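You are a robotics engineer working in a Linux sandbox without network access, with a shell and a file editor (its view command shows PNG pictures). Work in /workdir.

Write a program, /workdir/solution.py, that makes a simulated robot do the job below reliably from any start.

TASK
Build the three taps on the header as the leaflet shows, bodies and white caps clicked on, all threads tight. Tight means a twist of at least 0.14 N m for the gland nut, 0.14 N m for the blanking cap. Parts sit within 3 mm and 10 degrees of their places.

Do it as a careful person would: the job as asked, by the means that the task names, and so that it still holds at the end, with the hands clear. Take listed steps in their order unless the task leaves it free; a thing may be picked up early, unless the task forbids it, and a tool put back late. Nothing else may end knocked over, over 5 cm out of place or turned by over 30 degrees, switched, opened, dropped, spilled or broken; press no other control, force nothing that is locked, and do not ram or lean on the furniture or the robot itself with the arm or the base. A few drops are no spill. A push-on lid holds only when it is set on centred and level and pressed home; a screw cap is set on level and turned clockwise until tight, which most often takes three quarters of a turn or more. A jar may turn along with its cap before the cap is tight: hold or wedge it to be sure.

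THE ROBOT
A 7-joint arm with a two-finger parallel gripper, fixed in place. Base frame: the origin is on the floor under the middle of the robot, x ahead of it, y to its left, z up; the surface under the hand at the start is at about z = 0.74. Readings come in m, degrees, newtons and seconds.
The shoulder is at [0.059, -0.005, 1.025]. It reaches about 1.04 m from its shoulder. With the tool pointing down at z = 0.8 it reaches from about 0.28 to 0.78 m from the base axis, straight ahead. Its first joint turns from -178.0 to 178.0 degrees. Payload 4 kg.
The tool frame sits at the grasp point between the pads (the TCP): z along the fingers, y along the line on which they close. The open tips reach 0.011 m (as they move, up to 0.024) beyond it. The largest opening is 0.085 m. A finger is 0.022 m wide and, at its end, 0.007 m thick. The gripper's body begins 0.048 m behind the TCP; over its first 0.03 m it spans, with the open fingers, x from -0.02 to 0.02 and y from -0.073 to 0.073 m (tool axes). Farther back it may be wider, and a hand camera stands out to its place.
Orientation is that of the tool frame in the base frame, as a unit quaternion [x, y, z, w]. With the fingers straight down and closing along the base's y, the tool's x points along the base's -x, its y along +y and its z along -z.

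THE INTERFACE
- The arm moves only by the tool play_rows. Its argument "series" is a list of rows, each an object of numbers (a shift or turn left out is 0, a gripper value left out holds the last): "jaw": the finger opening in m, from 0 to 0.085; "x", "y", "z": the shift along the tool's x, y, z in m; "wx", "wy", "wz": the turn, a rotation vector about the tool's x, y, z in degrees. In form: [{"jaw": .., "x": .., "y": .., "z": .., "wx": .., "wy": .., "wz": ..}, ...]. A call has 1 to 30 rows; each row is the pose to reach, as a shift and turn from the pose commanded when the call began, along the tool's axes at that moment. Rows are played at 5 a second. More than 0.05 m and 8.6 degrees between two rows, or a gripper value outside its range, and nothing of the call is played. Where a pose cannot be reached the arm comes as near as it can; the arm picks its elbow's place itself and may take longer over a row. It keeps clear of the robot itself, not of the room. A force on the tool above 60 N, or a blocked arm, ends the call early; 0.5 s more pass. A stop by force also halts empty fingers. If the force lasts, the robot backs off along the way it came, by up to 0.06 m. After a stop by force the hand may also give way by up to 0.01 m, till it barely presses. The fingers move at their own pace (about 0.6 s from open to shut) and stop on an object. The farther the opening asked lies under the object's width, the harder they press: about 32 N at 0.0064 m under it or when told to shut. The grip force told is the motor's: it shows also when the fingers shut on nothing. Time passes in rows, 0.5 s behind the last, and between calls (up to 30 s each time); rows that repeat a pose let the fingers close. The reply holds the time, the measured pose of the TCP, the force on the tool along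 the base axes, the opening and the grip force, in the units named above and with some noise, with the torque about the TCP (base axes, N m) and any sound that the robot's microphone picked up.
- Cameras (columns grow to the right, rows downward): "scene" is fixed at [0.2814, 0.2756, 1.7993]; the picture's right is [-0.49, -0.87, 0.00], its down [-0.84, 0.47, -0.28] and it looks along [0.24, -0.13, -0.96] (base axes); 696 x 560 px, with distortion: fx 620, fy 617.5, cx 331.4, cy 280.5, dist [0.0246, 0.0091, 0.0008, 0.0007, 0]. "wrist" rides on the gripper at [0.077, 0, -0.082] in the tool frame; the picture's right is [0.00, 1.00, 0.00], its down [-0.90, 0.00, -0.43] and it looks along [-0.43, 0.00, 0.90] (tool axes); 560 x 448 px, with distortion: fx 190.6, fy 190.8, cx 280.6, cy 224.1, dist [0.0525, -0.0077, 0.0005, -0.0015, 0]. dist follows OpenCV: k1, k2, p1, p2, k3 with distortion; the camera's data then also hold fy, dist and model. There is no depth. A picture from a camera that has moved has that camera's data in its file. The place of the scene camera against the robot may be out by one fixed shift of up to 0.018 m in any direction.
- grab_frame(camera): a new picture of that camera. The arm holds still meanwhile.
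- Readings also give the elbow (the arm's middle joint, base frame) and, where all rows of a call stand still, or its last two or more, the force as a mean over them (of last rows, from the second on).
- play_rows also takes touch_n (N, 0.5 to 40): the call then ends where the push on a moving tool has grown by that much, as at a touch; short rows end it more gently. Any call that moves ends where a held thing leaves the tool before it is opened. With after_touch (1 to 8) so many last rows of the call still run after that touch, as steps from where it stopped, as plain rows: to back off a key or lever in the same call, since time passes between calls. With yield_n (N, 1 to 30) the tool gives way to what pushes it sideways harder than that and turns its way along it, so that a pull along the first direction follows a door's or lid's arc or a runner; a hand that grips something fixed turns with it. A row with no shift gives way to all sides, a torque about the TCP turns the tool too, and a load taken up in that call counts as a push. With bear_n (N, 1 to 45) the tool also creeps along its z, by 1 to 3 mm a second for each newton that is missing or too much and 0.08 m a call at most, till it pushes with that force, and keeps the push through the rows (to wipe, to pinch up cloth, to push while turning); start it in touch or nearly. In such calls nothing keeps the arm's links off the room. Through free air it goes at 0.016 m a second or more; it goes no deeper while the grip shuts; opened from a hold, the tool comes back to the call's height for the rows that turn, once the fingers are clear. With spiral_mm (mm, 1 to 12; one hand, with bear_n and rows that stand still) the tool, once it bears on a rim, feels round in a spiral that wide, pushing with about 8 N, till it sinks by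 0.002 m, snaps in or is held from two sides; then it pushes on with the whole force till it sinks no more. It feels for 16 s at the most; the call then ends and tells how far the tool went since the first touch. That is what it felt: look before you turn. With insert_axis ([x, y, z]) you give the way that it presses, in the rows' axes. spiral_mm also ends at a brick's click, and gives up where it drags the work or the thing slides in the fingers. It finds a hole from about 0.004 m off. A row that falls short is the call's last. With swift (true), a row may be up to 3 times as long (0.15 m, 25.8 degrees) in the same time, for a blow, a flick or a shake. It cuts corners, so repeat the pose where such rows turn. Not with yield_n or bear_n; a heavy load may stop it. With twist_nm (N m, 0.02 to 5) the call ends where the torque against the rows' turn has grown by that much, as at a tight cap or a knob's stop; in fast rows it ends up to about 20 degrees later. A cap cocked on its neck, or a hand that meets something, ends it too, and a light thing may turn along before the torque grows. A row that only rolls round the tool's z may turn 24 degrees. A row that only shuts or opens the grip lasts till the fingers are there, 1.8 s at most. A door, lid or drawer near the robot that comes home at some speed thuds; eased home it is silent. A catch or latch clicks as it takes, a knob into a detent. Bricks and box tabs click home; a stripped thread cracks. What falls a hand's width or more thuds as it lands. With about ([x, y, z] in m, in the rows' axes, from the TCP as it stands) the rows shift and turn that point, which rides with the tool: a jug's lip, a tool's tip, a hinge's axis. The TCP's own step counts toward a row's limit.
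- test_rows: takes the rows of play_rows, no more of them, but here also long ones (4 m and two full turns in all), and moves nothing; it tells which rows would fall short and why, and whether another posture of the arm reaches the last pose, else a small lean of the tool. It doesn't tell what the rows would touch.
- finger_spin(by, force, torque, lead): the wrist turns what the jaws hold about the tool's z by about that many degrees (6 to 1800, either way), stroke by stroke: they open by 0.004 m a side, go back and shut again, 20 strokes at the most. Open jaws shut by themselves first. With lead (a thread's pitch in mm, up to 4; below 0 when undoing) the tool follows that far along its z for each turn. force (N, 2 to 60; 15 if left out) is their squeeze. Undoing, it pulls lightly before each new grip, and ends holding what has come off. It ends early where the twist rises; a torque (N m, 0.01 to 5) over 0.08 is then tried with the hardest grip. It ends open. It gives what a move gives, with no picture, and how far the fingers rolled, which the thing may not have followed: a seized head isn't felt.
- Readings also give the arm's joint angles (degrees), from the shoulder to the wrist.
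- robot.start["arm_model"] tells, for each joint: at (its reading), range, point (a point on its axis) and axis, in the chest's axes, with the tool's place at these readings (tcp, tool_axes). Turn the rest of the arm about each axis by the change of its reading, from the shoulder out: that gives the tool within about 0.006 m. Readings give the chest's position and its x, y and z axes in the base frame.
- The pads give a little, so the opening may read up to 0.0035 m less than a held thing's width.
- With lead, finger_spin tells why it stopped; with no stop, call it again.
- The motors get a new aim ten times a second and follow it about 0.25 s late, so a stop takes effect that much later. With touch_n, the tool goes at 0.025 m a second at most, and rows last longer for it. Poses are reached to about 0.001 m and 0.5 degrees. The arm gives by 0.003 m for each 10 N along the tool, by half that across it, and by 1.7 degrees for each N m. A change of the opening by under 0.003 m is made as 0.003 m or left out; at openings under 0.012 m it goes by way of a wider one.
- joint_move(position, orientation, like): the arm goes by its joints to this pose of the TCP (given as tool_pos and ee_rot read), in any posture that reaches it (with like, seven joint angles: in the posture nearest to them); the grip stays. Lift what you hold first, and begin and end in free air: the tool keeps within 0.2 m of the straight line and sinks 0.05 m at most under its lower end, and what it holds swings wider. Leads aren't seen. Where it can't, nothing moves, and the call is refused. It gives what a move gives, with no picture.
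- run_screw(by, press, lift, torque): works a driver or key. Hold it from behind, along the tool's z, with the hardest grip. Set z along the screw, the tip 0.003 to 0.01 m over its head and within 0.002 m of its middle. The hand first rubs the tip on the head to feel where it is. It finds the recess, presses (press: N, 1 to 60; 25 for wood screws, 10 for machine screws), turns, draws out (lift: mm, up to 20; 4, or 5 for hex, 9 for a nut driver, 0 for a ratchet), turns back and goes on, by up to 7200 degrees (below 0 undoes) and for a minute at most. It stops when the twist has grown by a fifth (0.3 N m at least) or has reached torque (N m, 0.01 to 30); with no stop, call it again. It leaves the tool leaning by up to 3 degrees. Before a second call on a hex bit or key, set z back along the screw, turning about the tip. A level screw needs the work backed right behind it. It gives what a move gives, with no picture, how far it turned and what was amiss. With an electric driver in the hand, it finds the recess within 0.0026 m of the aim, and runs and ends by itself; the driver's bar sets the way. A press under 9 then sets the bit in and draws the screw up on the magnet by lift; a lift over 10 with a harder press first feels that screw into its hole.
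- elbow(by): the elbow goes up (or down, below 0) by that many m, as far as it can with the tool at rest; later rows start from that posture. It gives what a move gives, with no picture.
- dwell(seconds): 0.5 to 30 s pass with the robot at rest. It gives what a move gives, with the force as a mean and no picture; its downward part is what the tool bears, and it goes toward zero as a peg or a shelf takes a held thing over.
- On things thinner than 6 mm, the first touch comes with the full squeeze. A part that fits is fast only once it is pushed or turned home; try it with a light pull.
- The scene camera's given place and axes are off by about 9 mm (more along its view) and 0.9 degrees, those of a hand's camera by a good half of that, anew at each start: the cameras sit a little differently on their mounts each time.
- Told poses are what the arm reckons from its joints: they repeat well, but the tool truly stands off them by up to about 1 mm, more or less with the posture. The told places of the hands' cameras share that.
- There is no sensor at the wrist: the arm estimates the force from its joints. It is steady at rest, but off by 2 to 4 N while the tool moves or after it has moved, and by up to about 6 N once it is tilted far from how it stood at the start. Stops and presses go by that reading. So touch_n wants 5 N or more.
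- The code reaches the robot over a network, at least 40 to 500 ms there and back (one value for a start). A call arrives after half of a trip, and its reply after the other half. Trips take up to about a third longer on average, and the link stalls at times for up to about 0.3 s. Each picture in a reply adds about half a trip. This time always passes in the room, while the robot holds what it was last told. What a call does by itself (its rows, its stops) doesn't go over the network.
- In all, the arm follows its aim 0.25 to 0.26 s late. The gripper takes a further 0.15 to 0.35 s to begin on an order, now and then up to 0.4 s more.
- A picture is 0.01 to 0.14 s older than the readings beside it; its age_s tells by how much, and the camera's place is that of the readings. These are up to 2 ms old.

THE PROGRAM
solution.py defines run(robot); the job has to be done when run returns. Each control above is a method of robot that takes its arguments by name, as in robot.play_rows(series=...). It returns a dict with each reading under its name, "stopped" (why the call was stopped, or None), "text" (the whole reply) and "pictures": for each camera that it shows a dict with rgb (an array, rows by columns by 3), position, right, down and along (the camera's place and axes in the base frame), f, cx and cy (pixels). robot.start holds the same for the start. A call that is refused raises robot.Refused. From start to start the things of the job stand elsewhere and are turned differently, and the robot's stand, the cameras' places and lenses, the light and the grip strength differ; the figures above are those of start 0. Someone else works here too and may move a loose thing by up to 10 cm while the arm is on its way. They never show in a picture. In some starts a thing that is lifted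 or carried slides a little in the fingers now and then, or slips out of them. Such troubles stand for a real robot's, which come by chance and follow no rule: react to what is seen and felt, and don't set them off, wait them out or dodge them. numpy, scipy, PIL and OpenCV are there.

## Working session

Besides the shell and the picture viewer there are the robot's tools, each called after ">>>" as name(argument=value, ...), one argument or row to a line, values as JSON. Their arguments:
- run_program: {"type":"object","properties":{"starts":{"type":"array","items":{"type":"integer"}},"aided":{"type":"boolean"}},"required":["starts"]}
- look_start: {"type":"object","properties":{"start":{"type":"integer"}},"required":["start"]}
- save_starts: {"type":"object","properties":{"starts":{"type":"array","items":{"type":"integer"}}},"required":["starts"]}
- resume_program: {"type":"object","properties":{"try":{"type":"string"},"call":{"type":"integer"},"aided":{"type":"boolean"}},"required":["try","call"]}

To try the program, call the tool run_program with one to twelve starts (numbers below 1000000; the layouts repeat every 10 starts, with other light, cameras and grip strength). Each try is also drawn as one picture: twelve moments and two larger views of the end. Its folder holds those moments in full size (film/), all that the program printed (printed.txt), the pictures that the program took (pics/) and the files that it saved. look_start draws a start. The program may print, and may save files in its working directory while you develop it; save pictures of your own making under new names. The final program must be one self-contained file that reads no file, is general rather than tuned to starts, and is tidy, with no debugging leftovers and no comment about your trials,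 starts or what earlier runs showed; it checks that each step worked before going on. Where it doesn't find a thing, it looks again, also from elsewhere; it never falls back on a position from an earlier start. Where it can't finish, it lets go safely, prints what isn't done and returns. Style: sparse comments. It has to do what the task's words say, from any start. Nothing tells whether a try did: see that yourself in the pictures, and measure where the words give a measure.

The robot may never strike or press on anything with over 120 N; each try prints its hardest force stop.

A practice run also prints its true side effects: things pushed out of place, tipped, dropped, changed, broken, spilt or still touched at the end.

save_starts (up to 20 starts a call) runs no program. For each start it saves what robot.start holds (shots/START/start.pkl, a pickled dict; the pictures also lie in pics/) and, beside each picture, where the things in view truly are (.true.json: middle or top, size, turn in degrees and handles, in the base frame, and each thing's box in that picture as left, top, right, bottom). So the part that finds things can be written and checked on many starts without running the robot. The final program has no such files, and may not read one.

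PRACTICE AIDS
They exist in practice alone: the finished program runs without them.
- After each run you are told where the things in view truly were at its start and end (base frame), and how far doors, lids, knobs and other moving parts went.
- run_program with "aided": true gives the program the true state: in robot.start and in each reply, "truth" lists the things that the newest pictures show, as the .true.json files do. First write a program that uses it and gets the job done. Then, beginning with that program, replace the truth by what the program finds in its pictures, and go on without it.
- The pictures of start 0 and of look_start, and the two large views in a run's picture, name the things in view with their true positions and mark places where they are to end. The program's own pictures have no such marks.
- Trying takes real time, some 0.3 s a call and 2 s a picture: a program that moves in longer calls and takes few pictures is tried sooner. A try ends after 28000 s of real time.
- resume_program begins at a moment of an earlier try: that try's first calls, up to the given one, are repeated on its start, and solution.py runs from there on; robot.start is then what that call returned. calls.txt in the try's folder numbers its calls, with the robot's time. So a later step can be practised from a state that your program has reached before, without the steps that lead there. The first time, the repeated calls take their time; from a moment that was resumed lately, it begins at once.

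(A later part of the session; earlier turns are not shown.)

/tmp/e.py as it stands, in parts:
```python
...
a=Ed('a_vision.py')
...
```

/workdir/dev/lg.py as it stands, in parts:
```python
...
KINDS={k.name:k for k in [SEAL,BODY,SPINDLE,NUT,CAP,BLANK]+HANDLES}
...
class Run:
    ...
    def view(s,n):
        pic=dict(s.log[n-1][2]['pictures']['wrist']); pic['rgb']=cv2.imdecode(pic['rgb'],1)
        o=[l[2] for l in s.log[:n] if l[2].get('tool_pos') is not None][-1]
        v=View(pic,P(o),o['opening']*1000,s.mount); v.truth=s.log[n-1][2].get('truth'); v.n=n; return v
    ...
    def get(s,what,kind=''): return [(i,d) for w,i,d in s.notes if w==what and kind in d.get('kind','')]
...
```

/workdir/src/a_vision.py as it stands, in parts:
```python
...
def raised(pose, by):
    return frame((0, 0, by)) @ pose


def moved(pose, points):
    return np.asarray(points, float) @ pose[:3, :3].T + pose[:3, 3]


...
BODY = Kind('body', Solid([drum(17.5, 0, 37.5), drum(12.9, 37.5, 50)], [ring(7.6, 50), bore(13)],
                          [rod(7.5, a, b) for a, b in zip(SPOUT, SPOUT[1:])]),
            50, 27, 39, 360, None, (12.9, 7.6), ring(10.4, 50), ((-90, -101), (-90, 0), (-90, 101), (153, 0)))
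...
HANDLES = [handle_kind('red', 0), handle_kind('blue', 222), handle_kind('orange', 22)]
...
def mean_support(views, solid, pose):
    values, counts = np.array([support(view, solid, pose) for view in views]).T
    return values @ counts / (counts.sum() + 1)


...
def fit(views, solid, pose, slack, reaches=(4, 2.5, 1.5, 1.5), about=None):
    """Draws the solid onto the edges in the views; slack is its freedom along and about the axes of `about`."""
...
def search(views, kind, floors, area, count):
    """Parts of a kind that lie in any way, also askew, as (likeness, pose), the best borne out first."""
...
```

View /workdir/v/a.png

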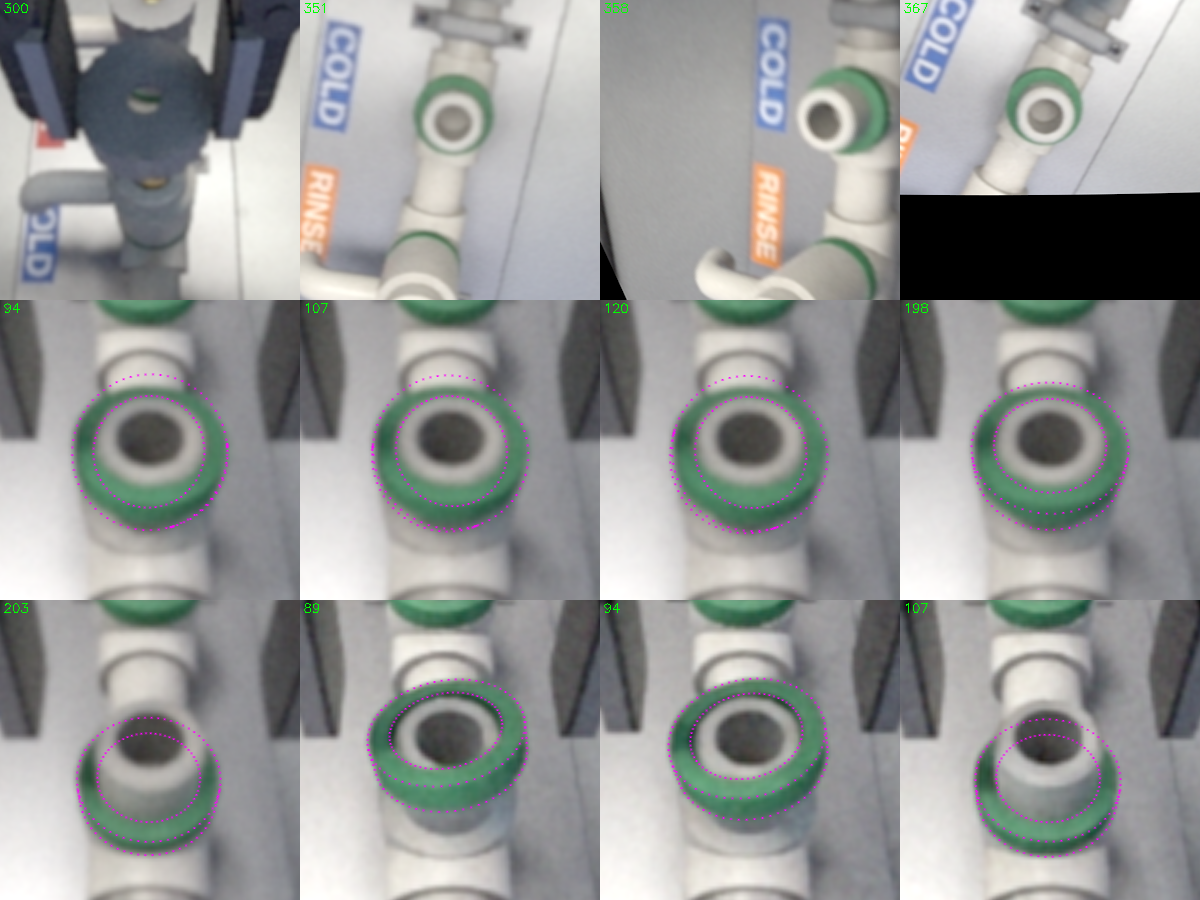

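```bash
cd /workdir/dev; python - <<'E'
import glob,re,collections,numpy as np
S=collections.defaultdict(list)
for f in sorted(glob.glob('/workdir/runs/019_*/printed.txt')+glob.glob('/workdir/runs/03[15]_*/printed.txt')):
    k=None;seq=[]
    for l in open(f):
        w=l.split()
        if not w: continue
        if w[0]=='step':
            if len(seq)>1: print(f[14:25],' '.join(seq[:7]))
            k=w[2] if w[3]!='handle' else 'handle';seq=[]
        if w[0]=='touch': S[k].append(float(re.search(r'short=(\S+)',l)[1]))
        if k=='seal':
            if w[0]=='inspect':
                m=re.findall(r'(\d+)\.\] y\S+ t(\d+)',l); seq.append(f'[g{w[4]} t{w[8]} T{m and m[0]}]'.replace("'",''))
            if w[0]=='click': seq.append('press'+w[-1][5:])
            if w[0]=='set': seq.append('unhooked')
            if 'missed it' in l: seq.append('miss')
for k in sorted(S): s=sorted(S[k]); print(k,len(s),s[:3],np.median(s),[x for x in s if x>1.2])
E
cat > g8.py <<'E'
from lg import *
import collections
R=collections.defaultdict(list)
for run in (19,31,35):
  for dd in sorted(glob.glob(f'/workdir/runs/{run:03d}_*')):
    r=Run(run,dd.split('start')[1])
    for i,d in r.get('stands'):
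        k=KINDS[d['kind']]; v=r.view(i); mid=moved(d['pose'],k.middle)
        T=[t for t in v.truth or [] if t['name'].split()[-1]==k.name.split()[-1] and norm(np.array(t['centre'])*1000-mid)<(30 if k is BODY else 12)]
        tr=(round(T[0]['centre'][2]*1000-mid[2]),T[0]['tilt']) if T else None
        sc=[mean_support([v],k.solid,fit([v],k.solid,raised(d['pose'],-z),(.5,.5,.5,.01,.01,1),(1.5,1.5))) for z in (0,3,5,7)]
        R[k.name.split()[-1] if k in HANDLES else k.name].append((round(float(sc[0]-max(sc[1:])),2),round(float(sc[0]),2),tr,dd[-2:],i))
for k,L in R.items():
    L.sort(key=lambda a:a[0]); print(k,len(L),L[:7],'median',L[len(L)//2][0]); print('    slid',[a for a in L if a[2] and (a[2][0]<=-2 or a[2][1]>(8 if k=='seal' else 3))])
E
python g8.py
```

```text
019_start33 [g16.9 t0 T(806, 9)] press=0.37 [g0.2 t0 T(790, 0)]
019_start41 [g14.0 t0 T(804, 7)] press=-0.03 [g-0.0 t0 T(790, 0)]
019_start43 [g17.4 t26 T(808, 26)] unhooked [g-0.9 t0 T(790, 0)]
019_start46 [g15.3 t30 T[]] [g0.0 t0 T(790, 0)]
019_start46 [g17.5 t17 T(808, 17)] press=12.86 [g16.8 t16 T(807, 15)] miss [g-1.1 t0 T(790, 0)]
019_start48 [g2.5 t0 T(790, 0)] press=-0.04 [g2.5 t0 T(790, 0)] press=-0.24 [g2.4 t0 T(790, 0)]
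031_start52 [g17.9 t13 T(808, 13)] press=14.73 [g17.7 t14 T(808, 14)] unhooked [g14.0 t8 T(804, 6)] press=-0.17 [g-1.1 t0 T(790, 0)]
031_start52 [g14.9 t13 T(805, 12)] press=-0.07 [g0.3 t0 T(790, 0)]
031_start54 [g11.8 t0 T(802, 6)] press=0.17 [g-0.1 t0 T(790, 0)]
031_start54 [g16.7 t9 T(807, 10)] press=0.07 [g-0.7 t0 T(790, 0)]
031_start56 [g14.1 t17 T(806, 9)] press=0.14 [g-0.2 t0 T(790, 0)]
031_start56 [g17.0 t11 T(807, 11)] press=14.64 [g13.1 t0 T(802, 6)] press=0.04 [g0.4 t0 T(790, 0)]
035_start64 [g17.7 t15 T(808, 15)] press=18.26 [g16.7 t12 T(807, 11)] miss [g-0.4 t0 T(790, 0)]
035_start67 [g13.7 t0 T(807, 10)] press=-0.06 [g0.9 t0 T(790, 0)]
035_start69 [g13.8 t28 T(805, 7)] miss [g13.9 t22 T(805, 7)] miss [g14.6 t23 T(805, 7)] miss [g13.9 t23 T(805, 7)]
blanking 32 [-0.68, -0.51, -0.29] 0.015 [1.7, 1.79, 1.82, 7.7, 7.82]
body 108 [-1.5, -0.8, -0.8] 0.0 []
gland 116 [-5.2, -1.9, -0.91] 0.3 [4.5, 5.7, 5.8, 5.8, 5.9, 5.9, 5.9, 5.9, 5.9, 5.9, 5.9, 6.0]
handle 102 [-0.69, -0.6, -0.4] 0.195 [1.3, 1.4, 1.5, 1.7, 2.5, 3.29]
seal 122 [-2.88, -0.9, -0.6] 0.2 [1.4, 1.4, 1.6, 1.9, 1.9, 2.1, 2.2]
spindle 109 [-0.11, -0.1, -0.1] 0.2 [1.3, 1.7, 1.8, 1.8, 1.9, 2.0, 2.1, 2.11, 2.6, 2.6, 27.6, 28.1, 28.5, 28.6]
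white 111 [-2.8, -2.4, -2.31] -0.39 [2.1, 9.61, 13.19, 13.39, 13.41, 13.6, 13.61, 13.87, 13.91, 13.98, 14.01, 14.08, 14.11, 14.4, 14.61]
seal 110 [(-0.04, 0.29, (2, 6), '48', 93), (-0.01, 0.57, (2, 1), '62', 83), (-0.01, 0.6, (0, 1), '63', 64), (-0.0, 0.53, (0, 1), '65', 64), (0.0, 0.5, (1, 2), '71', 46), (0.01, 0.42, (1, 0), '64', 47), (0.01, 0.51, (0, 0), '74', 65)] median 0.18
    slid []
body 108 [(0.0, 0.61, (0, 0), '40', 139), (-0.0, 0.49, None, '41', 158), (-0.0, 0.51, (0, 1), '41', 273), (0.0, 0.64, (2, 0), '58', 142), (-0.0, 0.63, (2, 0), '68', 106), (0.01, 0.59, (0, 0), '40', 116), (0.01, 0.41, (-1, 0), '46', 259)] median 0.07
    slid []
spindle 105 [(-0.06, 0.45, (-3, 0), '54', 190), (-0.05, 0.27, (0, 0), '43', 265), (-0.05, 0.37, (-2, 0), '63', 295), (-0.03, 0.28, (-2, 0), '43', 283), (-0.03, 0.56, (-1, 0), '49', 247), (-0.02, 0.41, (0, 0), '40', 208), (-0.02, 0.64, (1, 0), '43', 247)] median 0.13
    slid [(-0.06, 0.45, (-3, 0), '54', 190), (-0.05, 0.37, (-2, 0), '63', 295), (-0.03, 0.28, (-2, 0), '43', 283), (-0.01, 0.6, (-2, 0), '31', 294), (-0.01, 0.43, (-2, 1), '61', 244)]
gland nut 105 [(-0.12, 0.23, (-4, 2), '70', 300), (-0.04, 0.43, (0, 0), '40', 251), (-0.01, 0.56, (-1, 0), '80', 256), (-0.0, 0.44, (0, 0), '62', 302), (0.01, 0.43, None, '43', 305), (0.01, 0.49, (0, 0), '65', 241), (0.02, 0.55, (1, 0), '43', 403)] median 0.34
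    slid [(-0.12, 0.23, (-4, 2), '70', 300)]
handle 102 [(-0.05, 0.49, (0, 0), '42', 504), (-0.01, 0.59, (-1, 0), '49', 482), (-0.01, 0.54, (-1, 0), '65', 452), (0.0, 0.55, (-2, 0), '63', 520), (0.01, 0.58, (-1, 0), '43', 535), (0.01, 0.44, (-1, 1), '61', 461), (0.02, 0.59, (0, 0), '42', 466)] median 0.22
    slid [(0.0, 0.55, (-2, 0), '63', 520), (0.02, 0.55, (-2, 1), '59', 523)]
white cap 111 [(-0.06, 0.43, (1, 0), '64', 498), (-0.04, 0.3, None, '54', 957), (-0.03, 0.44, (1, 0), '65', 494), (-0.03, 0.55, (2, 0), '74', 641), (-0.02, 0.51, (1, 0), '45', 466), (-0.02, 0.39, None, '54', 755), (-0.02, 0.44, (2, 0), '62', 483)] median 0.34
    slid [(0.32, 0.13, (-3, 0), '56', 572)]
blanking cap 30 [(-0.05, 0.6, None, '65', 606), (-0.04, 0.61, None, '69', 679), (-0.0, 0.52, None, '61', 575), (0.03, 0.59, None, '40', 573), (0.03, 0.51, None, '43', 643), (0.03, 0.63, None, '50', 564), (0.04, 0.64, None, '45', 539)] median 0.17
    slid []
```

```bash
cd /workdir/src; ls -la; wc -l *.py; cat build; cat c_job.py
```

```text
total 96
drwxr-xr-x  2 agent agent  4096 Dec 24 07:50 .
drwxr-xr-x 14 agent agent  4096 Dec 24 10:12 ..
-rw-r--r--  1 agent agent 27361 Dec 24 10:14 a_vision.py
-rw-r--r--  1 agent agent  8425 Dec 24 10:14 b_arm.py
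-rwxr-xr-x  1 agent agent   147 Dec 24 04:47 build
-rw-r--r--  1 agent agent 36463 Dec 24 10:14 c_job.py
-rw-r--r--  1 agent agent  5417 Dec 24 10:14 z_dev.py
  605 a_vision.py
  179 b_arm.py
  750 c_job.py
   71 z_dev.py
 1605 total
#!/bin/sh
cd /workdir/src
cat a_vision.py b_arm.py c_job.py z_dev.py "$@" | grep -v '# DEV$' > ../solution.py; python -m py_compile ../solution.py
from b_arm import *  # DEV
def note(*a, **k): pass  # DEV


# ---------------------------------------------------------------- the job

@dataclass(frozen=True)
class Step:
    kind: Kind
    outlet: int
    seat: float  # height of the part's foot over the outlet's top, when home
    entry: float  # height of the top of what it goes onto
    rest: float  # how far short of home it stops, before it is let go, pushed or turned
    leeway: float  # if it stops more than this earlier, it has caught on an edge
    turn: float = 0

    @property
    def place(self):
        return frame(OUTLETS[self.outlet] + (0, 0, self.seat), self.turn)

    def __str__(self):
        return f"{self.kind.name} on the {('HOT', 'COLD', 'RINSE', 'spare')[self.outlet]} outlet"


TIGHT = 0.14
PITCH = 2
TRAY_FLOOR, PLATE_TOP = 4, 10.5
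REGRIP = 4  # the cost of setting a part down to grip it afresh
TAPS = range(3)
STEPS = ([Step(SEAL, i, -24, 0, 20, 1) for i in TAPS] + [Step(BODY, i, -16, 0, 1.5, 8, -90) for i in TAPS]
         + [Step(SPINDLE, i, 4, 34, 0, 15) for i in TAPS] + [Step(NUT, i, 23, 61, 6, 2.5) for i in TAPS]
         + [Step(HANDLES[i], i, 39, 61, 0, 6) for i in TAPS] + [Step(CAP, i, 53, 61, 2, 3) for i in TAPS]
         + [Step(BLANK, 3, -16, 0, 6, 5)])


@dataclass(eq=False)
class Part:
    kind: Kind
    pose: np.ndarray
    score: float

    @property
    def at(self):
        return moved(self.pose, self.kind.middle)

    def near(self, at, within):
        return norm(self.at[:2] - at[:2]) < within

    @property
    def points(self):
        return moved(self.pose, self.kind.solid.points[::5])


@dataclass
class Grip:
    """A part's pose in the tool's frame, and the opening at which the pads meet it."""
    kind: Kind
    pose: np.ndarray
    width: float
    rest: np.ndarray | None = None  # how a fallen part is to meet the bench when it is set down

    @property
    def wide(self):
        return self.width + (7 if self.kind is SEAL else 10)


def grips(kind):
    """The ways to hold a standing part, as (cost, grip). A seal is taken by its wall."""
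    for turn in range(0, 360, 90 if kind in HANDLES or kind is SPINDLE else 10):
        by_wings = kind in HANDLES and turn % 180 != 0
        for lean in (0, 5, 10, 15, 20, 25, 30, 35, 40, 45, -5, -10, -15):
            for shift in (0, -3, 3, -6, 6) if kind is CAP or kind in HANDLES else (0,):
                sin, cos = np.sin(np.radians(abs(lean))), np.cos(np.radians(lean))
                width = 50 if by_wings else kind.width
                tool = frame(yaw=turn) @ hand((shift, 0, kind.tips + 10 * cos + 11 * sin), 0, lean)
                tool = tool @ frame((0, 12.8 * (kind is SEAL), 10 - tip(width)))
                cost = abs(lean) / 12 + 0.5 * (lean != 0) + abs(shift) / 3 + 2.5 * by_wings
                yield cost, Grip(kind, inv(tool), width)


def tipping_grips(kind, stance):
    """The ways to hold a fallen part near its foot, so as to set it down tipped over its edge, or only elsewhere."""
    width = np.ptp(moved(stance, np.vstack([low for low, _ in kind.solid.blocks]))[:, 1])
    axis = moved(stance, np.outer(range(14), (0, 0, 1)))
    depth = max(moved(stance, kind.middle)[2] - 8, 1)
    shifts = np.arange(-30, 40)

    def fingertips(heading, lean):
        return hand((0, 0, depth + 11 * np.sin(np.radians(abs(lean)))), heading, lean)

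    def bite(tips, rest):
        x, _, z = moved(inv(tips), axis).T
        clear = moved(rest @ inv(stance) @ tips, oblong(11, 0, 0))[:, 2].min() > 0.9
        return clear * ((abs(x) < 11) & (z < 0)).sum()

    for tipping, lean, way in product((90 if kind is SPINDLE else 75, 0), range(-35, 56, 5), (1, -1)):
        after = lean - way * tipping
        if -35 <= after <= 55:
            rest, tips = kind.grounded(frame(pitch=tipping) @ stance), fingertips(90 - 90 * way, lean)
            bites = np.array([bite(frame((shift, 0, 0)) @ tips, rest) for shift in shifts])
            tool = frame((shifts[bites == bites.max()].mean(), 0, 0)) @ tips @ frame((0, 0, -tip(width)))
            cost = ((lean - 10) ** 2 + (after - 10) ** 2) / 1000 + 7 * (tipping == 0)
            for turn in range(0, 360, kind.period or 30) if stance[2, 2] < -0.99 else (0,):
                yield cost, Grip(kind, inv(tool) @ stance @ frame(yaw=turn), width, rest @ frame(yaw=turn))
    if abs(stance[2, 2]) < 0.5:  # by its ends, as when it has rolled against a rim
        for heading, lean, shift in product((-90, 90), (0, 15, 30, 45), range(-8, 9, 4)):
            tool = frame((0, shift, 0)) @ fingertips(heading, lean) @ frame((0, 0, -tip(kind.height)))
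            yield 7 + lean / 15 + abs(shift) / 4 * (1 + lean / 5), Grip(kind, inv(tool) @ stance, kind.height, stance)


def clutter(view, at, half, but=None):
    """Points on the sharp edges round a place: tray rims, pegs and other low things."""
    points = plane(at - half, at + half, TABLE + 13, 1)
    uv = view.pixels(points)
    free = view.clear().copy()
    for block in but.kind.solid.blocks + but.kind.solid.pipes if but else []:
        corners = view.pixels(moved(but.pose, np.vstack(block)))
        cv2.fillConvexPoly(free, cv2.convexHull(np.int32(corners.round())), 0)
    free = cv2.erode(view.sample(free, uv), np.ones((7, 7))) > 0.99
    shade = cv2.GaussianBlur(np.log(view.sample(view.rgb, uv).mean(2) + 2 + 7 * view.grain), (0, 0), 1)
    fine = shade - cv2.GaussianBlur(shade, (0, 0), 1.5)
    sharp = np.minimum(*(cv2.dilate(sign * fine, np.ones((3, 3))) for sign in (1, -1))) * free
    labels = cv2.connectedComponents(np.uint8(sharp > 0.015))[1]
    large = np.bincount(labels.ravel(), sharp.ravel()) > 0.5
    edges = np.uint8(large[labels] & (labels > 0))
    rims = cv2.HoughLinesP(edges, 1, np.pi / 360, 40, minLineLength=60, maxLineGap=40) if but else None
    for ends in [] if rims is None else rims.reshape(-1, 2, 2):  # a rim runs on behind the part
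        cv2.line(edges, *ends, 1)
    return points[edges > 0][::2]


def least_likeness(kind):
    return 0.18 if kind is SPINDLE else 0.3


class Job:
    def __init__(self, robot):
        self.arm = Arm(robot)
        self.header = None
        self.built = self.building = HEADER  # without and with the part that is being fitted
        self.done = []
        self.loose = []
        self.doubted = []
        self.missed = []
        self.grip = None
        self.tight = False

    # ------------------------------------------------------------ getting about

    def structure(self):
        """Points on the header and on all that may stand on it by now."""
        points = self.building.points[::4]
        return moved(self.header, np.vstack([MAIN_PIPE, points[points[:, 2] > -30]]))

    def obstacles(self, near, but=None):
        y, z = np.mgrid[-700:700:15, 0:250:15].reshape(2, -1)
        back = np.c_[BENCH[1, 0] - 50 + 0.6 * z, y, TABLE + z]
        points = np.vstack([back, self.structure()] + [part.points for part in self.loose if part is not but])
        return points[norm(points[:, :2] - near[:2], axis=1) < 200 + 2 * (points[:, 2] - TABLE)]

    def travel(self, goal, jaw=None):
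        """Up, across and down, with the fingers and what they hold over everything on the way."""
        arm, grip = self.arm, self.grip
        if abs(arm.reply['joint angles'][4]) > 110:  # the wrist has flipped over
            self.stand_back()
        top, hang = TABLE + 57, 25
        if self.header is not None:
            points = self.structure()
            way = np.linspace(arm.aim[:2, 3], goal[:2, 3], 30)
            berth = 120 if max(arm.aim[2, 2], goal[2, 2]) < -0.95 else 170
            top = points[norm(points[:, None, :2] - way, axis=2).min(1) < berth, 2].max(initial=top)
        if grip:
            hang = 8 + max(hang, *(pose[2, 3] - moved(pose @ grip.pose, grip.kind.solid.points)[:, 2].min()
                                   for pose in (arm.aim, goal)))
        height = top + hang + 14
        corners = [raised(pose, height - pose[2, 3]) for pose in (arm.aim, goal) if pose[2, 3] < height - 1]
        arm.move(*corners, goal, jaw=None if grip else jaw, pace=30 if grip else 40)

    def stand_back(self):
        """Raises the hand well over the bench, with the arm in a plain posture."""
        arm, pose = self.arm, hand((480, 0, TABLE + 300), 0, 12)
        if arm.aim[2, 3] < TABLE + 240 or arm.aim[0, 3] > 600:
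            with suppress(Trouble):
                arm.move(raised(arm.aim, max(TABLE + 220 - arm.aim[2, 3], 0)), pose)
        if arm.pose[2, 3] > TABLE + 215:
            arm.unwind(pose)

    def look_down(self, at, clear=95, aside=0, unlike=()):
        """A picture of a place from above, or from aside, and then not from the side of these cameras."""
        arm = self.arm
        obstacles = self.obstacles(at)
        sides = [bearing(camera[:2, 3] - at[:2]) for camera in unlike if norm(camera[:2, 3] - at[:2]) > 20]
        options = []
        for heading, lean, more, shift in product(range(0, 360, 15), (0, 15, 30, 45), (0, 40, 85), {aside, -aside}):
            pose = hand((0, 0, TABLE + clear + more), heading, lean)
            camera = (pose @ arm.mount)[:3, 3]
            back = (camera[2] - TABLE) * np.tan(np.radians(max(lean - 10, 0)))
            eye = moved(frame(at, heading), (-back, shift, 0))[:2]
            pose[:2, 3] = eye - camera[:2]
            cost = arm.effort(pose) + abs(arm.roll(pose) - arm.roll(arm.aim)) / 200 + lean / 30 + more / 40
            alike = sum(max(70 - abs(wrap(bearing(eye - at[:2]) - side)), 0) for side in sides)
            options.append((cost + alike / 15, pose))
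        self.travel(cheapest(options, lambda pose: crowding(pose, arm.opening, obstacles, 15))[1])
        return arm.look()

    # ------------------------------------------------------------ finding things

    def sweep(self, x=595):
        views = []
        for y in np.linspace(-430, 430, 6) * (1 if self.arm.aim[1, 3] < 0 else -1):
            self.travel(hand((x, y, TABLE + 225), 0, 12), jaw=0)
            views.append(self.arm.look())
        return views

    def seek_header(self, views):
        score, header = find_header(views)
        if score < 0.4:
            views += self.sweep(450)
            score, header = find_header(views)
        if score < 0.2:
            raise Trouble('the header is nowhere to be seen')
        return header

    def survey(self):
        """Finds the header, calibrates the camera on it, and finds the parts."""
        self.stand_back()
        views = self.sweep()
        self.header = header = self.seek_header(views)
        middle = moved(header, (34, -20, -20))
        azimuth = self.arm.azimuth(middle)
        close = []
        for roll, lean, side in ((0, 30, 0), (0, -15, 0), (100, 0, 25), (125, 0, 0), (40, 0, 0), (-45, 0, 0),
                                 (-100, 0, -25), (-125, 0, 0), (-90, -25, 0), (-90, 30, 0)):
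            pose = hand((0, 0, header[2, 3] + 55), azimuth + roll, lean, side)
            camera = pose @ self.arm.mount
            sight = 0.7 * unit(camera[:3, :3] @ (0, -0.25, 1)) + (0, 0, -0.3)
            pose[:2, 3] = (middle - camera[:3, 3] - sight * (middle[2] - camera[2, 3]) / sight[2])[:2]
            self.travel(pose)
            close.append(self.arm.look())
        self.header = calibrate(close + views, header, self.arm.mount)
        note('calibrated', job=self, views=close + views)
        if mean_support(close, HEADER, self.header) < 0.4:
            raise Trouble('the header could not be measured')
        self.take_stock(views)

    def measure_header(self):
        """Finds the header anew, in case it has been shifted; the pictures taken of it."""
        for attempt in range(3):
            if attempt:
                header = self.seek_header(self.sweep())
                self.header = raised(header, self.header[2, 3] - header[2, 3])
            views = [self.look_down(moved(self.header, at), 190) for at in ((-40, -25, 0), (110, -25, 0))]
            header = fit(views, self.built, self.header, (5, 5, 0.01, 0.01, 0.01, 3), (5, 3, 2, 1.5, 1.5))
            note('header', job=self, header=header, views=views)
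            if mean_support(views, self.built, header) > 0.3:
                self.header = header
                return views
        raise Trouble('the header is nowhere to be seen')

    def header_stands(self, view, step):
        header = fit([view], self.built, self.header, (3, 3, 0.01, 0.01, 0.01, 1))
        shift = moved(header, OUTLETS[step.outlet]) - moved(self.header, OUTLETS[step.outlet])
        note('stands', job=self, view=view, header=header, shift=shift)
        return mean_support([view], self.built, header) > 0.25 and norm(shift) < 2

    def floors(self, at):
        on_plate = (abs(moved(inv(self.header), at)[:2] - (34, -15)) < (145, 60)).all()
        return self.header[2, 3] - OUTLET_HEIGHT + np.array([PLATE_TOP] if on_plate else [0, TRAY_FLOOR])

    def wanted(self):
        return Counter(step.kind for step in STEPS if step not in self.done)

    def take_stock(self, views):
        """Lists the loose parts, and adds pictures from elsewhere if any are missing."""
        self.list_parts(views)
        if self.wanted() - Counter(part.kind for part in self.loose):
            views += self.sweep(450) + self.sweep(310)
            self.list_parts(views)

    def list_parts(self, views):
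        self.loose = []
        for kind in [BODY, SEAL, BLANK, *HANDLES, SPINDLE, NUT, CAP]:
            if self.wanted()[kind]:
                self.loose += self.credible(views, kind, find(views, kind, self.floors))
        note('stock', job=self)

    def credible(self, views, kind, found, but=None):
        """The finds that look right, and are not where the header or a likelier part is."""
        parts = []
        for score, pose in found:
            part = Part(kind, pose, score * whiteness(views, kind, pose))
            rivals = parts + [other for other in self.loose
                              if other is not but and (other.kind.hue is not None or other.score > 0.7 * part.score)]
            taken = np.vstack([self.structure()] + [other.points for other in rivals])
            if (part.score > least_likeness(kind) and norm(taken[:, :2] - part.at[:2], axis=1).min() > 6.5
                    and not any(other.near(part.at, 12) for other in rivals)):
                parts.append(part)
        return parts
< truncated lines 316-454 >
...es = self.obstacles(near)
        things = np.vstack([obstacles, clutter(view, near, 260)[::2]])
        spots = plane(near - (80, 160, 0), near + (100, 161, 0), TABLE, 20).reshape(-1, 3)
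        seen = view.sample(view.clear(), view.pixels(spots[:, None] + ring(45, 0))).min(1) > 0
        room = norm(spots[:, None, :2] - things[:, :2], axis=2).min(1, initial=80) * seen
        # a fallen part also needs room for the next grip on it
        hands = [inv(grip.pose)] if grip.rest is None else [grip.rest @ inv(grip.pose), hand((0, 0, 25), 0, 50)]
        options = []
        for cost, spot in zip(norm(spots - near, axis=1) / 200 - room / 10, spots):
            for yaw in range(0, 360, 30):
                tools = frame(spot, yaw) @ hands
                effort = sum(arm.effort(raised(tool, 30)) for tool in tools) + abs(arm.roll(tools[0])) / 300
                options.append((cost + effort, tools))
        tool = cheapest(options, lambda tools: sum(4 * crowding(tool, grip.wide, obstacles, 15) for tool in tools))[1][0]
        self.travel(raised(tool, 35))
        arm.descend(raised(tool, -15), 16, pace=3)
        self.loose.append(Part(grip.kind, tool @ grip.pose, 1))
        note('set down', arm=arm, room=room.max())
        self.release()
        return self.loose[-1]

    def release(self):
        arm, grip = self.arm, self.grip
        arm.jaw(grip.wide if grip else min(arm.opening + 10, 85))
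        self.grip = None
        if grip and grip.rest is not None:
            arm.move(arm.aim @ frame((0, 0, -40)), pace=5)
        arm.lift(32)

    def let_go(self):
        if self.holding():
            self.arm.lift(20)
            self.set_down()
        else:
            self.release()

    def stand_up(self, part):
        """Looks closely at a part, and moves and tips it until it stands level; False if there is none."""
        kind = part.kind
        for handled in range(6):
            views = []
            for aside in (0, 110, 110, 110, 110):
                views.append(self.look_down(part.at, 110, aside, [view.camera for view in views]))
            found = search(views, kind, self.floors, (part.at - 60, part.at + 60), 5)
            found = [(score, pose) for score, pose in found
                     if score > 0.38 and not (handled and pose[:, 2] @ part.pose[:, 2] < -0.7)]
            found = self.credible(views, kind, found, but=part)
            note('examined', part=part, found=found)
            if not found:
                self.doubted.append(part.at)
                return False
            self.loose = [other for other in self.loose if other is not part and not other.near(found[0].at, 14)]
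            part = found[0]
            self.loose.append(part)
            if part.pose[2, 2] > 0.99 and abs(self.floors(part.at) - part.pose[2, 3]).min() < 3:
                part.pose = frame(part.at - kind.middle, bearing(part.pose[:, 0]))
                return True
            grip = self.plan_grip(part, views[0])
            tool = part.pose @ inv(grip.pose)
            bench = self.look_at_bench()
            self.travel(raised(tool, max(TABLE + 100 - tool[2, 3], 45)), jaw=grip.wide)
            self.grasp(part, grip)
            part = self.set_down(bench)
        raise Trouble(f'the {kind.name} does not stay upright')

    def recover(self, kind, views, known):
        """Makes sure of the parts of a kind that are not where they were known to stand, or are missing."""
        listed = [part for part in self.loose if part.kind is kind]
        suspects = [part for part in listed if not any(part.near(other.at, 6) for other in known)]
        missing = self.wanted()[kind] - len(listed) + len(suspects)
        if missing > 0:
            suspects += self.credible(views, kind, search(views, kind, self.floors, BENCH - [(0, 0), (50, 0)], 15))
        note('suspects', missing=missing, found=suspects)
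        for part in sorted(suspects, key=self.trust, reverse=True)[:4]:
            if missing > 0:
                missing -= self.stand_up(part)

    def offer(self, step, wary):
        """Brings the held part down on its outlet as far as it goes freely; if wary, only if its hold looks right."""
        arm = self.arm
        clear = step.entry - step.seat
        for attempt in range(2):
            cost, home = self.placing(step, self.grip, self.neighbours(step))
            if cost > REGRIP:
                raise Trouble('it has to be gripped another way')
            self.travel(raised(home, clear + 16))
            view = arm.look()
            if wary and not self.held_as_taken(view):
                raise Trouble('it has slid in the fingers')
            if attempt or self.header_stands(view, step):
                break
            self.measure_header()
        for shift in [(0, 0, 0), (0, 0.6, 0), *ring(0.7, 0, 4), *ring(1.5, 0, 6)]:
            if not self.holding():
                raise Trouble('it has slipped out')
            tool = frame(home[:3, :3] @ shift * (1, 1, 0)) @ home
            arm.move(raised(tool, clear + (4 if any(shift) else 12)), pace=8)
            arm.descend(raised(tool, step.rest - 5), 8, pace=2.5)
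            short = arm.pose[2, 3] - home[2, 3] - step.rest
            note('touch', arm=arm, short=short, tool=tool)
            if short < step.leeway:
                return self.release()
            if short + step.rest > clear + 2.5:
                break
            arm.lift(clear + 4 - short - step.rest)
        raise Trouble('it does not go on')

    # ------------------------------------------------------------ fastening

    def inspect(self, step):
        """The pose of the part on an outlet in the frame of its seat, or None if it is not there."""
        kind = step.kind
        tool = self.over(step, step.entry - step.seat + kind.height + 4, 45)
        self.travel(tool @ frame((-35 * (kind is BODY), 0, 0)), jaw=45)
        views = [view := self.arm.look()]
        home = self.header @ step.place

        def score(pose):
            return likeness(views, kind, pose, kind.solid)

        pose = max((raised(home, gap) for gap in np.arange(-1, step.entry - step.seat + 2, 0.5)), key=score)
        if kind.period > 90:
            pose = best_turn(views, kind.solid, pose, np.arange(0, kind.period, 2) - kind.period / 2)
        poses = [fit(views, kind.solid, pose, (0.1, 0.1, 2, 0.01, 0.01, 3 if kind.period > 90 else 0.01), (1.5, 1.5))]
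        if kind is SEAL:
            poses += [fit(views, kind.solid, home @ frame((0, 0, 18), yaw, 22), (1.5, 1.5, 2, 8, 8, 0.01))
                      for yaw in range(0, 360, 45)]
        pose = max(poses, key=score)
        note('inspect', job=self, step=step, pose=pose, score=score(pose), offset=inv(home) @ pose)
        there = score(pose) > (0.3 if kind.hue is None else 0.06)
        if kind is CAP:  # in the hand's shadow its edges are faint, but it hides the handle's colour
            there |= colour_match(view.sample(view.rgb, view.pixels(moved(home, ring(6, 0)))), None).mean() > 0.55
        return inv(home) @ pose if there else None

    def press(self, step, opening, start, force):
        """Pushes the part down with the fingertips."""
        arm = self.arm
        home = self.over(step, step.kind.height, opening)
        arm.move(raised(home, start + 4), jaw=opening)
        arm.feel(raised(home, -1 - 0.8 * force), force, pace=1.5 if start < 10 else 3)
        note('click', arm=arm, short=arm.pose[2, 3] - home[2, 3])
        arm.move(raised(home, start + 12), pace=8)

    def close_on(self, tool, width):
        arm = self.arm
        arm.move(raised(tool, 25), jaw=width + 10)
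        if not arm.descend(tool):
            raise Trouble('something is in the way of the fingers')
        arm.jaw(width - 9)
        if abs(arm.opening - width) > 3:
            raise Trouble('the fingers missed it')

    def unhook(self, step, offset):
        """Lifts off a seal that hangs askew on the rim of its outlet."""
        pose = self.header @ step.place @ offset
        wall = moved(pose, ring(15.5, 4))
        at = np.r_[wall[wall[:, 2].argmax(), :2], self.header[2, 3] + 1 + tip(SEAL.width)]
        inwards = bearing(pose[:2, 3] - at[:2])
        tool = min((hand(at, inwards + turn) for turn in (-90, 90)), key=self.arm.effort)
        self.close_on(tool, SEAL.width)
        level = frame(at, inwards) @ frame((12.8, 0, -tip(SEAL.width) - 1))
        self.grip = Grip(SEAL, inv(tool) @ level, SEAL.width)
        self.let_go()

    def straighten(self, step, gap, turn):
        arm, kind = self.arm, step.kind
        tools = [self.over(step, gap + kind.tips, kind.width) @ frame(yaw=yaw)
                 for yaw in range(0, 360, 30 if kind is BODY else 180)]
        tool = min(tools, key=lambda tool: abs(arm.roll(tool) + turn / 2))
        self.close_on(tool @ frame(yaw=-turn), kind.width)
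        arm.move(tool)
        self.release()

    def screw(self, step, gap):
        """Runs the part down its thread stroke by stroke, until it has proved tight three times running."""
        arm, kind = self.arm, step.kind
        top = self.over(step, gap + kind.tips + 1, kind.width)[:3, 3]
        first, stroke = (arm.azimuth(top) + 120, 240) if kind is NUT else (self.heading(step) + 40, 80)
        self.close_on(hand(top, first), kind.width)
        turned = proofs = 0
        stiff = False

        def sunk(turn):
            return min(PITCH * turn / 360, max(gap, 0) + 0.5)

        while PITCH * turned / 360 < gap + 6:
            if stiff or proofs:
                twist = self.try_twist()
            else:
                twist = None
                poses = [arm.aim @ frame((0, 0, sunk(turned + turn) - sunk(turned)), turn)
                         for turn in range(8, stroke + 1, 8)]
                stiff = arm.play(poses, twist_nm=0.3) or PITCH * (turned + stroke) / 360 > gap + 1
                note('stroke', arm=arm, stiff=stiff)
            back = max((first - bearing(arm.aim[:, 0]) + 20) % 360 - 20, 1)
            turned += back
            if twist is not None:
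                arm.jaw(kind.width + 9)
                note('slack', arm=arm)
                stiff, proofs = False, (proofs + 1) * (twist - arm.reply['moment'][2] > 2.2 * TIGHT)
                if proofs == 3:
                    self.tight = True
                    return arm.lift(32)
            poses = [arm.aim @ frame(yaw=-turn) for turn in np.linspace(0, back, int(back / 23) + 2)]
            arm.play(poses + [hand(top - (0, 0, sunk(turned)), first)] * 4,
                     [(0, kind.width + 9), (len(poses) + 2, kind.width - 9)])
        raise Trouble('it does not get tight')

    def try_twist(self):
        """Turns on by degrees; the greatest twist felt, in N m."""
        twists = []
        while len(twists) < 11 and max(twists, default=0) < 0.5:
            self.arm.play([self.arm.aim @ frame(yaw=turn) for turn in (2, 4, 4)])
            twists.append(self.arm.reply['moment'][2])
        note('twists', twists=twists)
        return max(twists)

    def secure(self, step):
        """Pushes or screws a part home; False if it is not on its outlet."""
        kind = step.kind
        for attempt in range(5):
            offset = self.inspect(step)
            if offset is None:
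                return False
            gap, turn, tilt = offset[2, 3], bearing(offset[:, 0]), np.degrees(np.arcsin(norm(offset[:2, 2])))
            if kind is SEAL and gap > 2.5 and tilt > (10 if attempt else 21):
                self.unhook(step, offset)
                return False
            if kind is SEAL and gap > 2.5:
                self.press(step, 29.5, 24, 7)
            elif kind.period > 90 and abs(turn) > 5:
                self.straighten(step, gap, turn)
            elif kind in (BODY, CAP) and not self.arm.clicked:
                self.press(step, 0, max(gap + 2, 4), min(28 + 6 * attempt, 40))
            elif kind in (NUT, BLANK) and (gap > 2 or not self.tight):
                self.screw(step, gap)
            elif gap > (5 if kind is SPINDLE else 2.5):
                self.press(step, 14 * (kind in HANDLES), max(gap + 2, 8), 8)
            else:
                return True
        raise Trouble('it does not go home')

    # ------------------------------------------------------------ the whole job

    def complete(self, step):
        offered = self.tight = self.arm.clicked = False
        for attempt in range(10):
            try:
                if attempt:
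                    known = [part for part in self.loose if self.trust(part) == part.score]
                    self.let_go()
                    self.stand_back()
                    views = self.measure_header()
                    if offered and self.secure(step):
                        return
                    views += self.sweep()
                    self.take_stock(views)
                    self.recover(step.kind, views, known)
                self.pick(step)
                if self.placing(step, self.grip, self.neighbours(step))[0] > REGRIP:
                    self.set_down()
                    self.pick(step)
                offered = True
                self.offer(step, wary=attempt % 3 < 2)
                if self.secure(step):
                    return
                raise Trouble('it is not on the outlet')
            except Trouble as trouble:
                print(f'{step}: {trouble}')
                note('trouble', job=self)
        raise Trouble(f'the {step} could not be fitted')

    def work(self):
        try:
            self.survey()
        except Trouble as trouble:
            print(f'Looking again: {trouble}')
            self.arm.mount = MOUNT.copy()
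            self.survey()
        for step in STEPS:
            note('step', step=step, arm=self.arm)
            self.building = self.built.joined(step.kind.solid, step.place)
            self.complete(step)
            self.done.append(step)
            self.built = self.building
            if step.outlet == 2:
                self.measure_header()
        for step in STEPS:
            if step.kind in HANDLES:  # the handles alone can still be turned by a touch
                self.done.remove(step)
                if self.secure(step):
                    self.done.append(step)

    def withdraw(self):
        for _ in range(2):
            with suppress(Trouble):
                if self.grip or self.arm.reply['grasp_force'] > 5:
                    self.let_go()
        with suppress(Trouble):
            if self.holding():
                self.arm.descend(raised(self.arm.aim, TABLE + 15 - self.arm.aim[2, 3]))
                self.release()
        self.stand_back()


def run(robot):
    job = Job(robot)
    try:
        job.work()
    except Trouble as trouble:
        print(f'Stopped: {trouble}')
    job.withdraw()
    undone = [str(step) for step in STEPS if step not in job.done]
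    print('Not done: ' + '; '.join(undone) if undone else 'The three taps are built and the spare outlet is capped.')
```

```bash
cd /workdir/src; sed -n 296,450p c_job.py
```

```text
                    and not any(other.near(part.at, 12) for other in rivals)):
                parts.append(part)
        return parts

    def trust(self, part):
        return part.score - 0.15 * sum(part.near(at, 10) for at in self.doubted)

    def sight(self, kind):
        """A loose part of this kind, and a new picture of it from above."""
        parts = [part for part in self.loose if part.kind is kind and part.pose[2, 2] > 0.999]
        if not parts:
            raise Trouble(f'no {kind.name} is to be seen')
        part = max(parts, key=self.trust)
        at = part.at
        self.doubted.append(at)
        view = self.look_down(at, aside=50 * (kind is SPINDLE))  # brass glares from straight above
        found = [settle([view], kind, part.pose, self.floors), locate([view], kind, at, self.floors),
                 *find([view], kind, self.floors, (at - 40, at + 40), 2)]
        note('sight', kind=kind, found=found)
        for score, pose in sorted(found, key=lambda one: -one[0]):
            if score > least_likeness(kind) and part.near(pose[:, 3], 15):
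                part.pose = pose
                return part, view
        raise Trouble(f'the {kind.name} is no longer there')

    # ------------------------------------------------------------ handling

    def placing(self, step, grip, obstacles):
        """The best turn of the part on its outlet for this grip, as (cost, the tool's pose when it is home)."""
        options = []
        for turn in range(0, 360, int(step.kind.period) or 15):
            tool = self.header @ step.place @ frame(yaw=turn) @ inv(grip.pose)
            effort = min(self.arm.effort(raised(tool, step.entry - step.seat + 6)), 2 * REGRIP)
            options.append((effort + abs(wrap(bearing(tool[:, 0]) - self.heading(step))) / 300, tool))
        return cheapest(options, lambda tool: 4 * crowding(tool, grip.wide, obstacles))

    def heading(self, step):
        """The way along the header that the camera best faces."""
        along = bearing(self.header[:, 0])
        roll = wrap(along - self.arm.azimuth(moved(self.header, OUTLETS[step.outlet])))
        return along + 180 * (abs(roll) > 125)

    def over(self, step, tips, opening):
        """The hand upright over an outlet, its fingertips that far above the foot of the seated part."""
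        at = moved(self.header, OUTLETS[step.outlet] + (0, 0, step.seat + tips + tip(opening)))
        return hand(at, self.heading(step))

    def neighbours(self, step):
        axis = moved(self.header, OUTLETS[step.outlet])
        points = self.obstacles(axis)
        return points[norm(points[:, :2] - axis[:2], axis=1) > 27]

    def plan_grip(self, part, view, step=None):
        """The best grip on a part, with an eye to fitting it if a step is given."""
        arm, kind = self.arm, part.kind
        obstacles = self.obstacles(part.at, part)
        edges = clutter(view, part.at, 60, part)
        neighbours = step and self.neighbours(step)
        stance = kind.stance(part.pose)
        options = []
        for cost, grip in grips(kind) if stance is kind.stances[0] else tipping_grips(kind, stance):
            tool = part.pose @ inv(grip.pose)
            cost += 3 * sum(norm((tool - bad)[:3, 3]) < 4 and tool[:3, 1] @ bad[:3, 1] > 0.95 for bad in self.missed)
            options.append((cost + arm.effort(raised(tool, 25)) + abs(arm.roll(tool) - arm.roll(arm.aim)) / 400, grip))

        def extra(grip):
            tool = part.pose @ inv(grip.pose)
            tips = moved(tool, oblong(11, grip.wide / 2 + 7, tip(grip.width)))
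            return (4 * crowding(tool, grip.wide, obstacles) + crowding(tool, grip.wide, edges, 4)
                    + max(self.floors(part.at).min() - tips[:, 2].min(), 0)
                    + (min(self.placing(step, grip, neighbours)[0], REGRIP) if step else 0))

        cost, grip = cheapest(options, extra)
        note('plan', cost=cost, grip=grip, part=part, obstacles=edges)
        return grip

    def pick(self, step):
        arm, kind = self.arm, step.kind
        part, above = self.sight(kind)
        views = [above]
        grip = self.plan_grip(part, above, step)
        tool = part.pose @ inv(grip.pose)
        low = tool @ frame((0, 0, (kind.height - kind.tips + 8) / tool[2, 2]))
        if norm((low @ arm.mount - above.camera)[:2, 3]) < 50 or kind in (SPINDLE, CAP):
            views.append(self.look_down(part.at, aside=65, unlike=(above.camera, low @ arm.mount)))
        self.travel(raised(low, max(TABLE + 85 - low[2, 3], 5)), jaw=grip.wide)
        if not arm.descend(low, pace=5):
            raise Trouble('something is in the way of the hand')
        arm.move(low)
        views.append(arm.look())
        planned = part.pose
        part.pose = (locate(views, kind, part.at, self.floors) if kind is BODY
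                     else settle(views, kind, planned, self.floors))[1]
        note('pick', part=part, score=likeness(views[-1:], kind, part.pose), views=views)
        if likeness(views[-1:], kind, part.pose) < 0.6 * least_likeness(kind) or planned[:, 0] @ part.pose[:, 0] < 0.98:
            raise Trouble(f'the {kind.name} is no longer there')
        arm.move(raised(part.pose @ inv(grip.pose), kind.height - kind.tips + 4))
        self.grasp(part, grip)
        self.doubted.pop()

    def grasp(self, part, grip):
        arm = self.arm
        tool = part.pose @ inv(grip.pose)
        by_stem = grip.width == SPINDLE.width
        self.missed.append(tool)
        if not arm.descend(tool, 2 if grip.rest is None else 4, pace=3):
            raise Trouble('something is in the way of the fingers')
        arm.jaw(max(grip.width - 7, 0))
        if by_stem and 1 < arm.opening - grip.width < 3:  # held across the corners of its square
            tool = frame(part.at, -40 * np.sign(arm.roll(tool))) @ frame(-part.at) @ tool
            arm.jaw(grip.wide)
            arm.move(tool)
            arm.jaw(0)
        note('gripped', arm=arm)
        if not -2.8 < arm.opening - grip.width < (1 if by_stem else 1.5):
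            raise Trouble(f'the fingers missed the {part.kind.name}')
        grip.pose[:3, 3] += (inv(arm.pose) @ tool)[:3, 3] * (1, 0, 1)
        self.grip = grip
        self.loose.remove(part)
        self.missed.pop()
        arm.lift(20, pace=5)

    def holding(self):
        return self.grip is not None and self.arm.opening > self.grip.width - 3.5

    def held_as_taken(self, view):
        kind = self.grip.kind
        pose = fit([view], kind.solid, view.tool @ self.grip.pose, (0.5, 0.5, 0.5, 0.01, 0.01, 1), (1.5, 1.5))
        note('hold', score=mean_support([view], kind.solid, pose))
        return mean_support([view], kind.solid, pose) > (0.1 if kind in (NUT, CAP) else 0.2)

    def look_at_bench(self):
        """A picture of the part of the bench that is within easy reach."""
        self.travel(hand((390, np.clip(self.arm.aim[1, 3], -300, 300), TABLE + 220), 0, 10))
        return self.arm.look()

    def set_down(self, view=None):
        """Puts the held part on a free patch of the bench."""
        arm, grip = self.arm, self.grip
        view = view or self.look_at_bench()
        near = np.array([480, view.tool[1, 3], TABLE])
        obstacles = self.obstacles(near)
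        things = np.vstack([obstacles, clutter(view, near, 260)[::2]])
        spots = plane(near - (80, 160, 0), near + (100, 161, 0), TABLE, 20).reshape(-1, 3)
        seen = view.sample(view.clear(), view.pixels(spots[:, None] + ring(45, 0))).min(1) > 0
        room = norm(spots[:, None, :2] - things[:, :2], axis=2).min(1, initial=80) * seen
        # a fallen part also needs room for the next grip on it
        hands = [inv(grip.pose)] if grip.rest is None else [grip.rest @ inv(grip.pose), hand((0, 0, 25), 0, 50)]
        options = []
        for cost, spot in zip(norm(spots - near, axis=1) / 200 - room / 10, spots):
            for yaw in range(0, 360, 30):
                tools = frame(spot, yaw) @ hands
                effort = sum(arm.effort(raised(tool, 30)) for tool in tools) + abs(arm.roll(tools[0])) / 300
                options.append((cost + effort, tools))
        tool = cheapest(options, lambda tools: sum(4 * crowding(tool, grip.wide, obstacles, 15) for tool in tools))[1][0]
```

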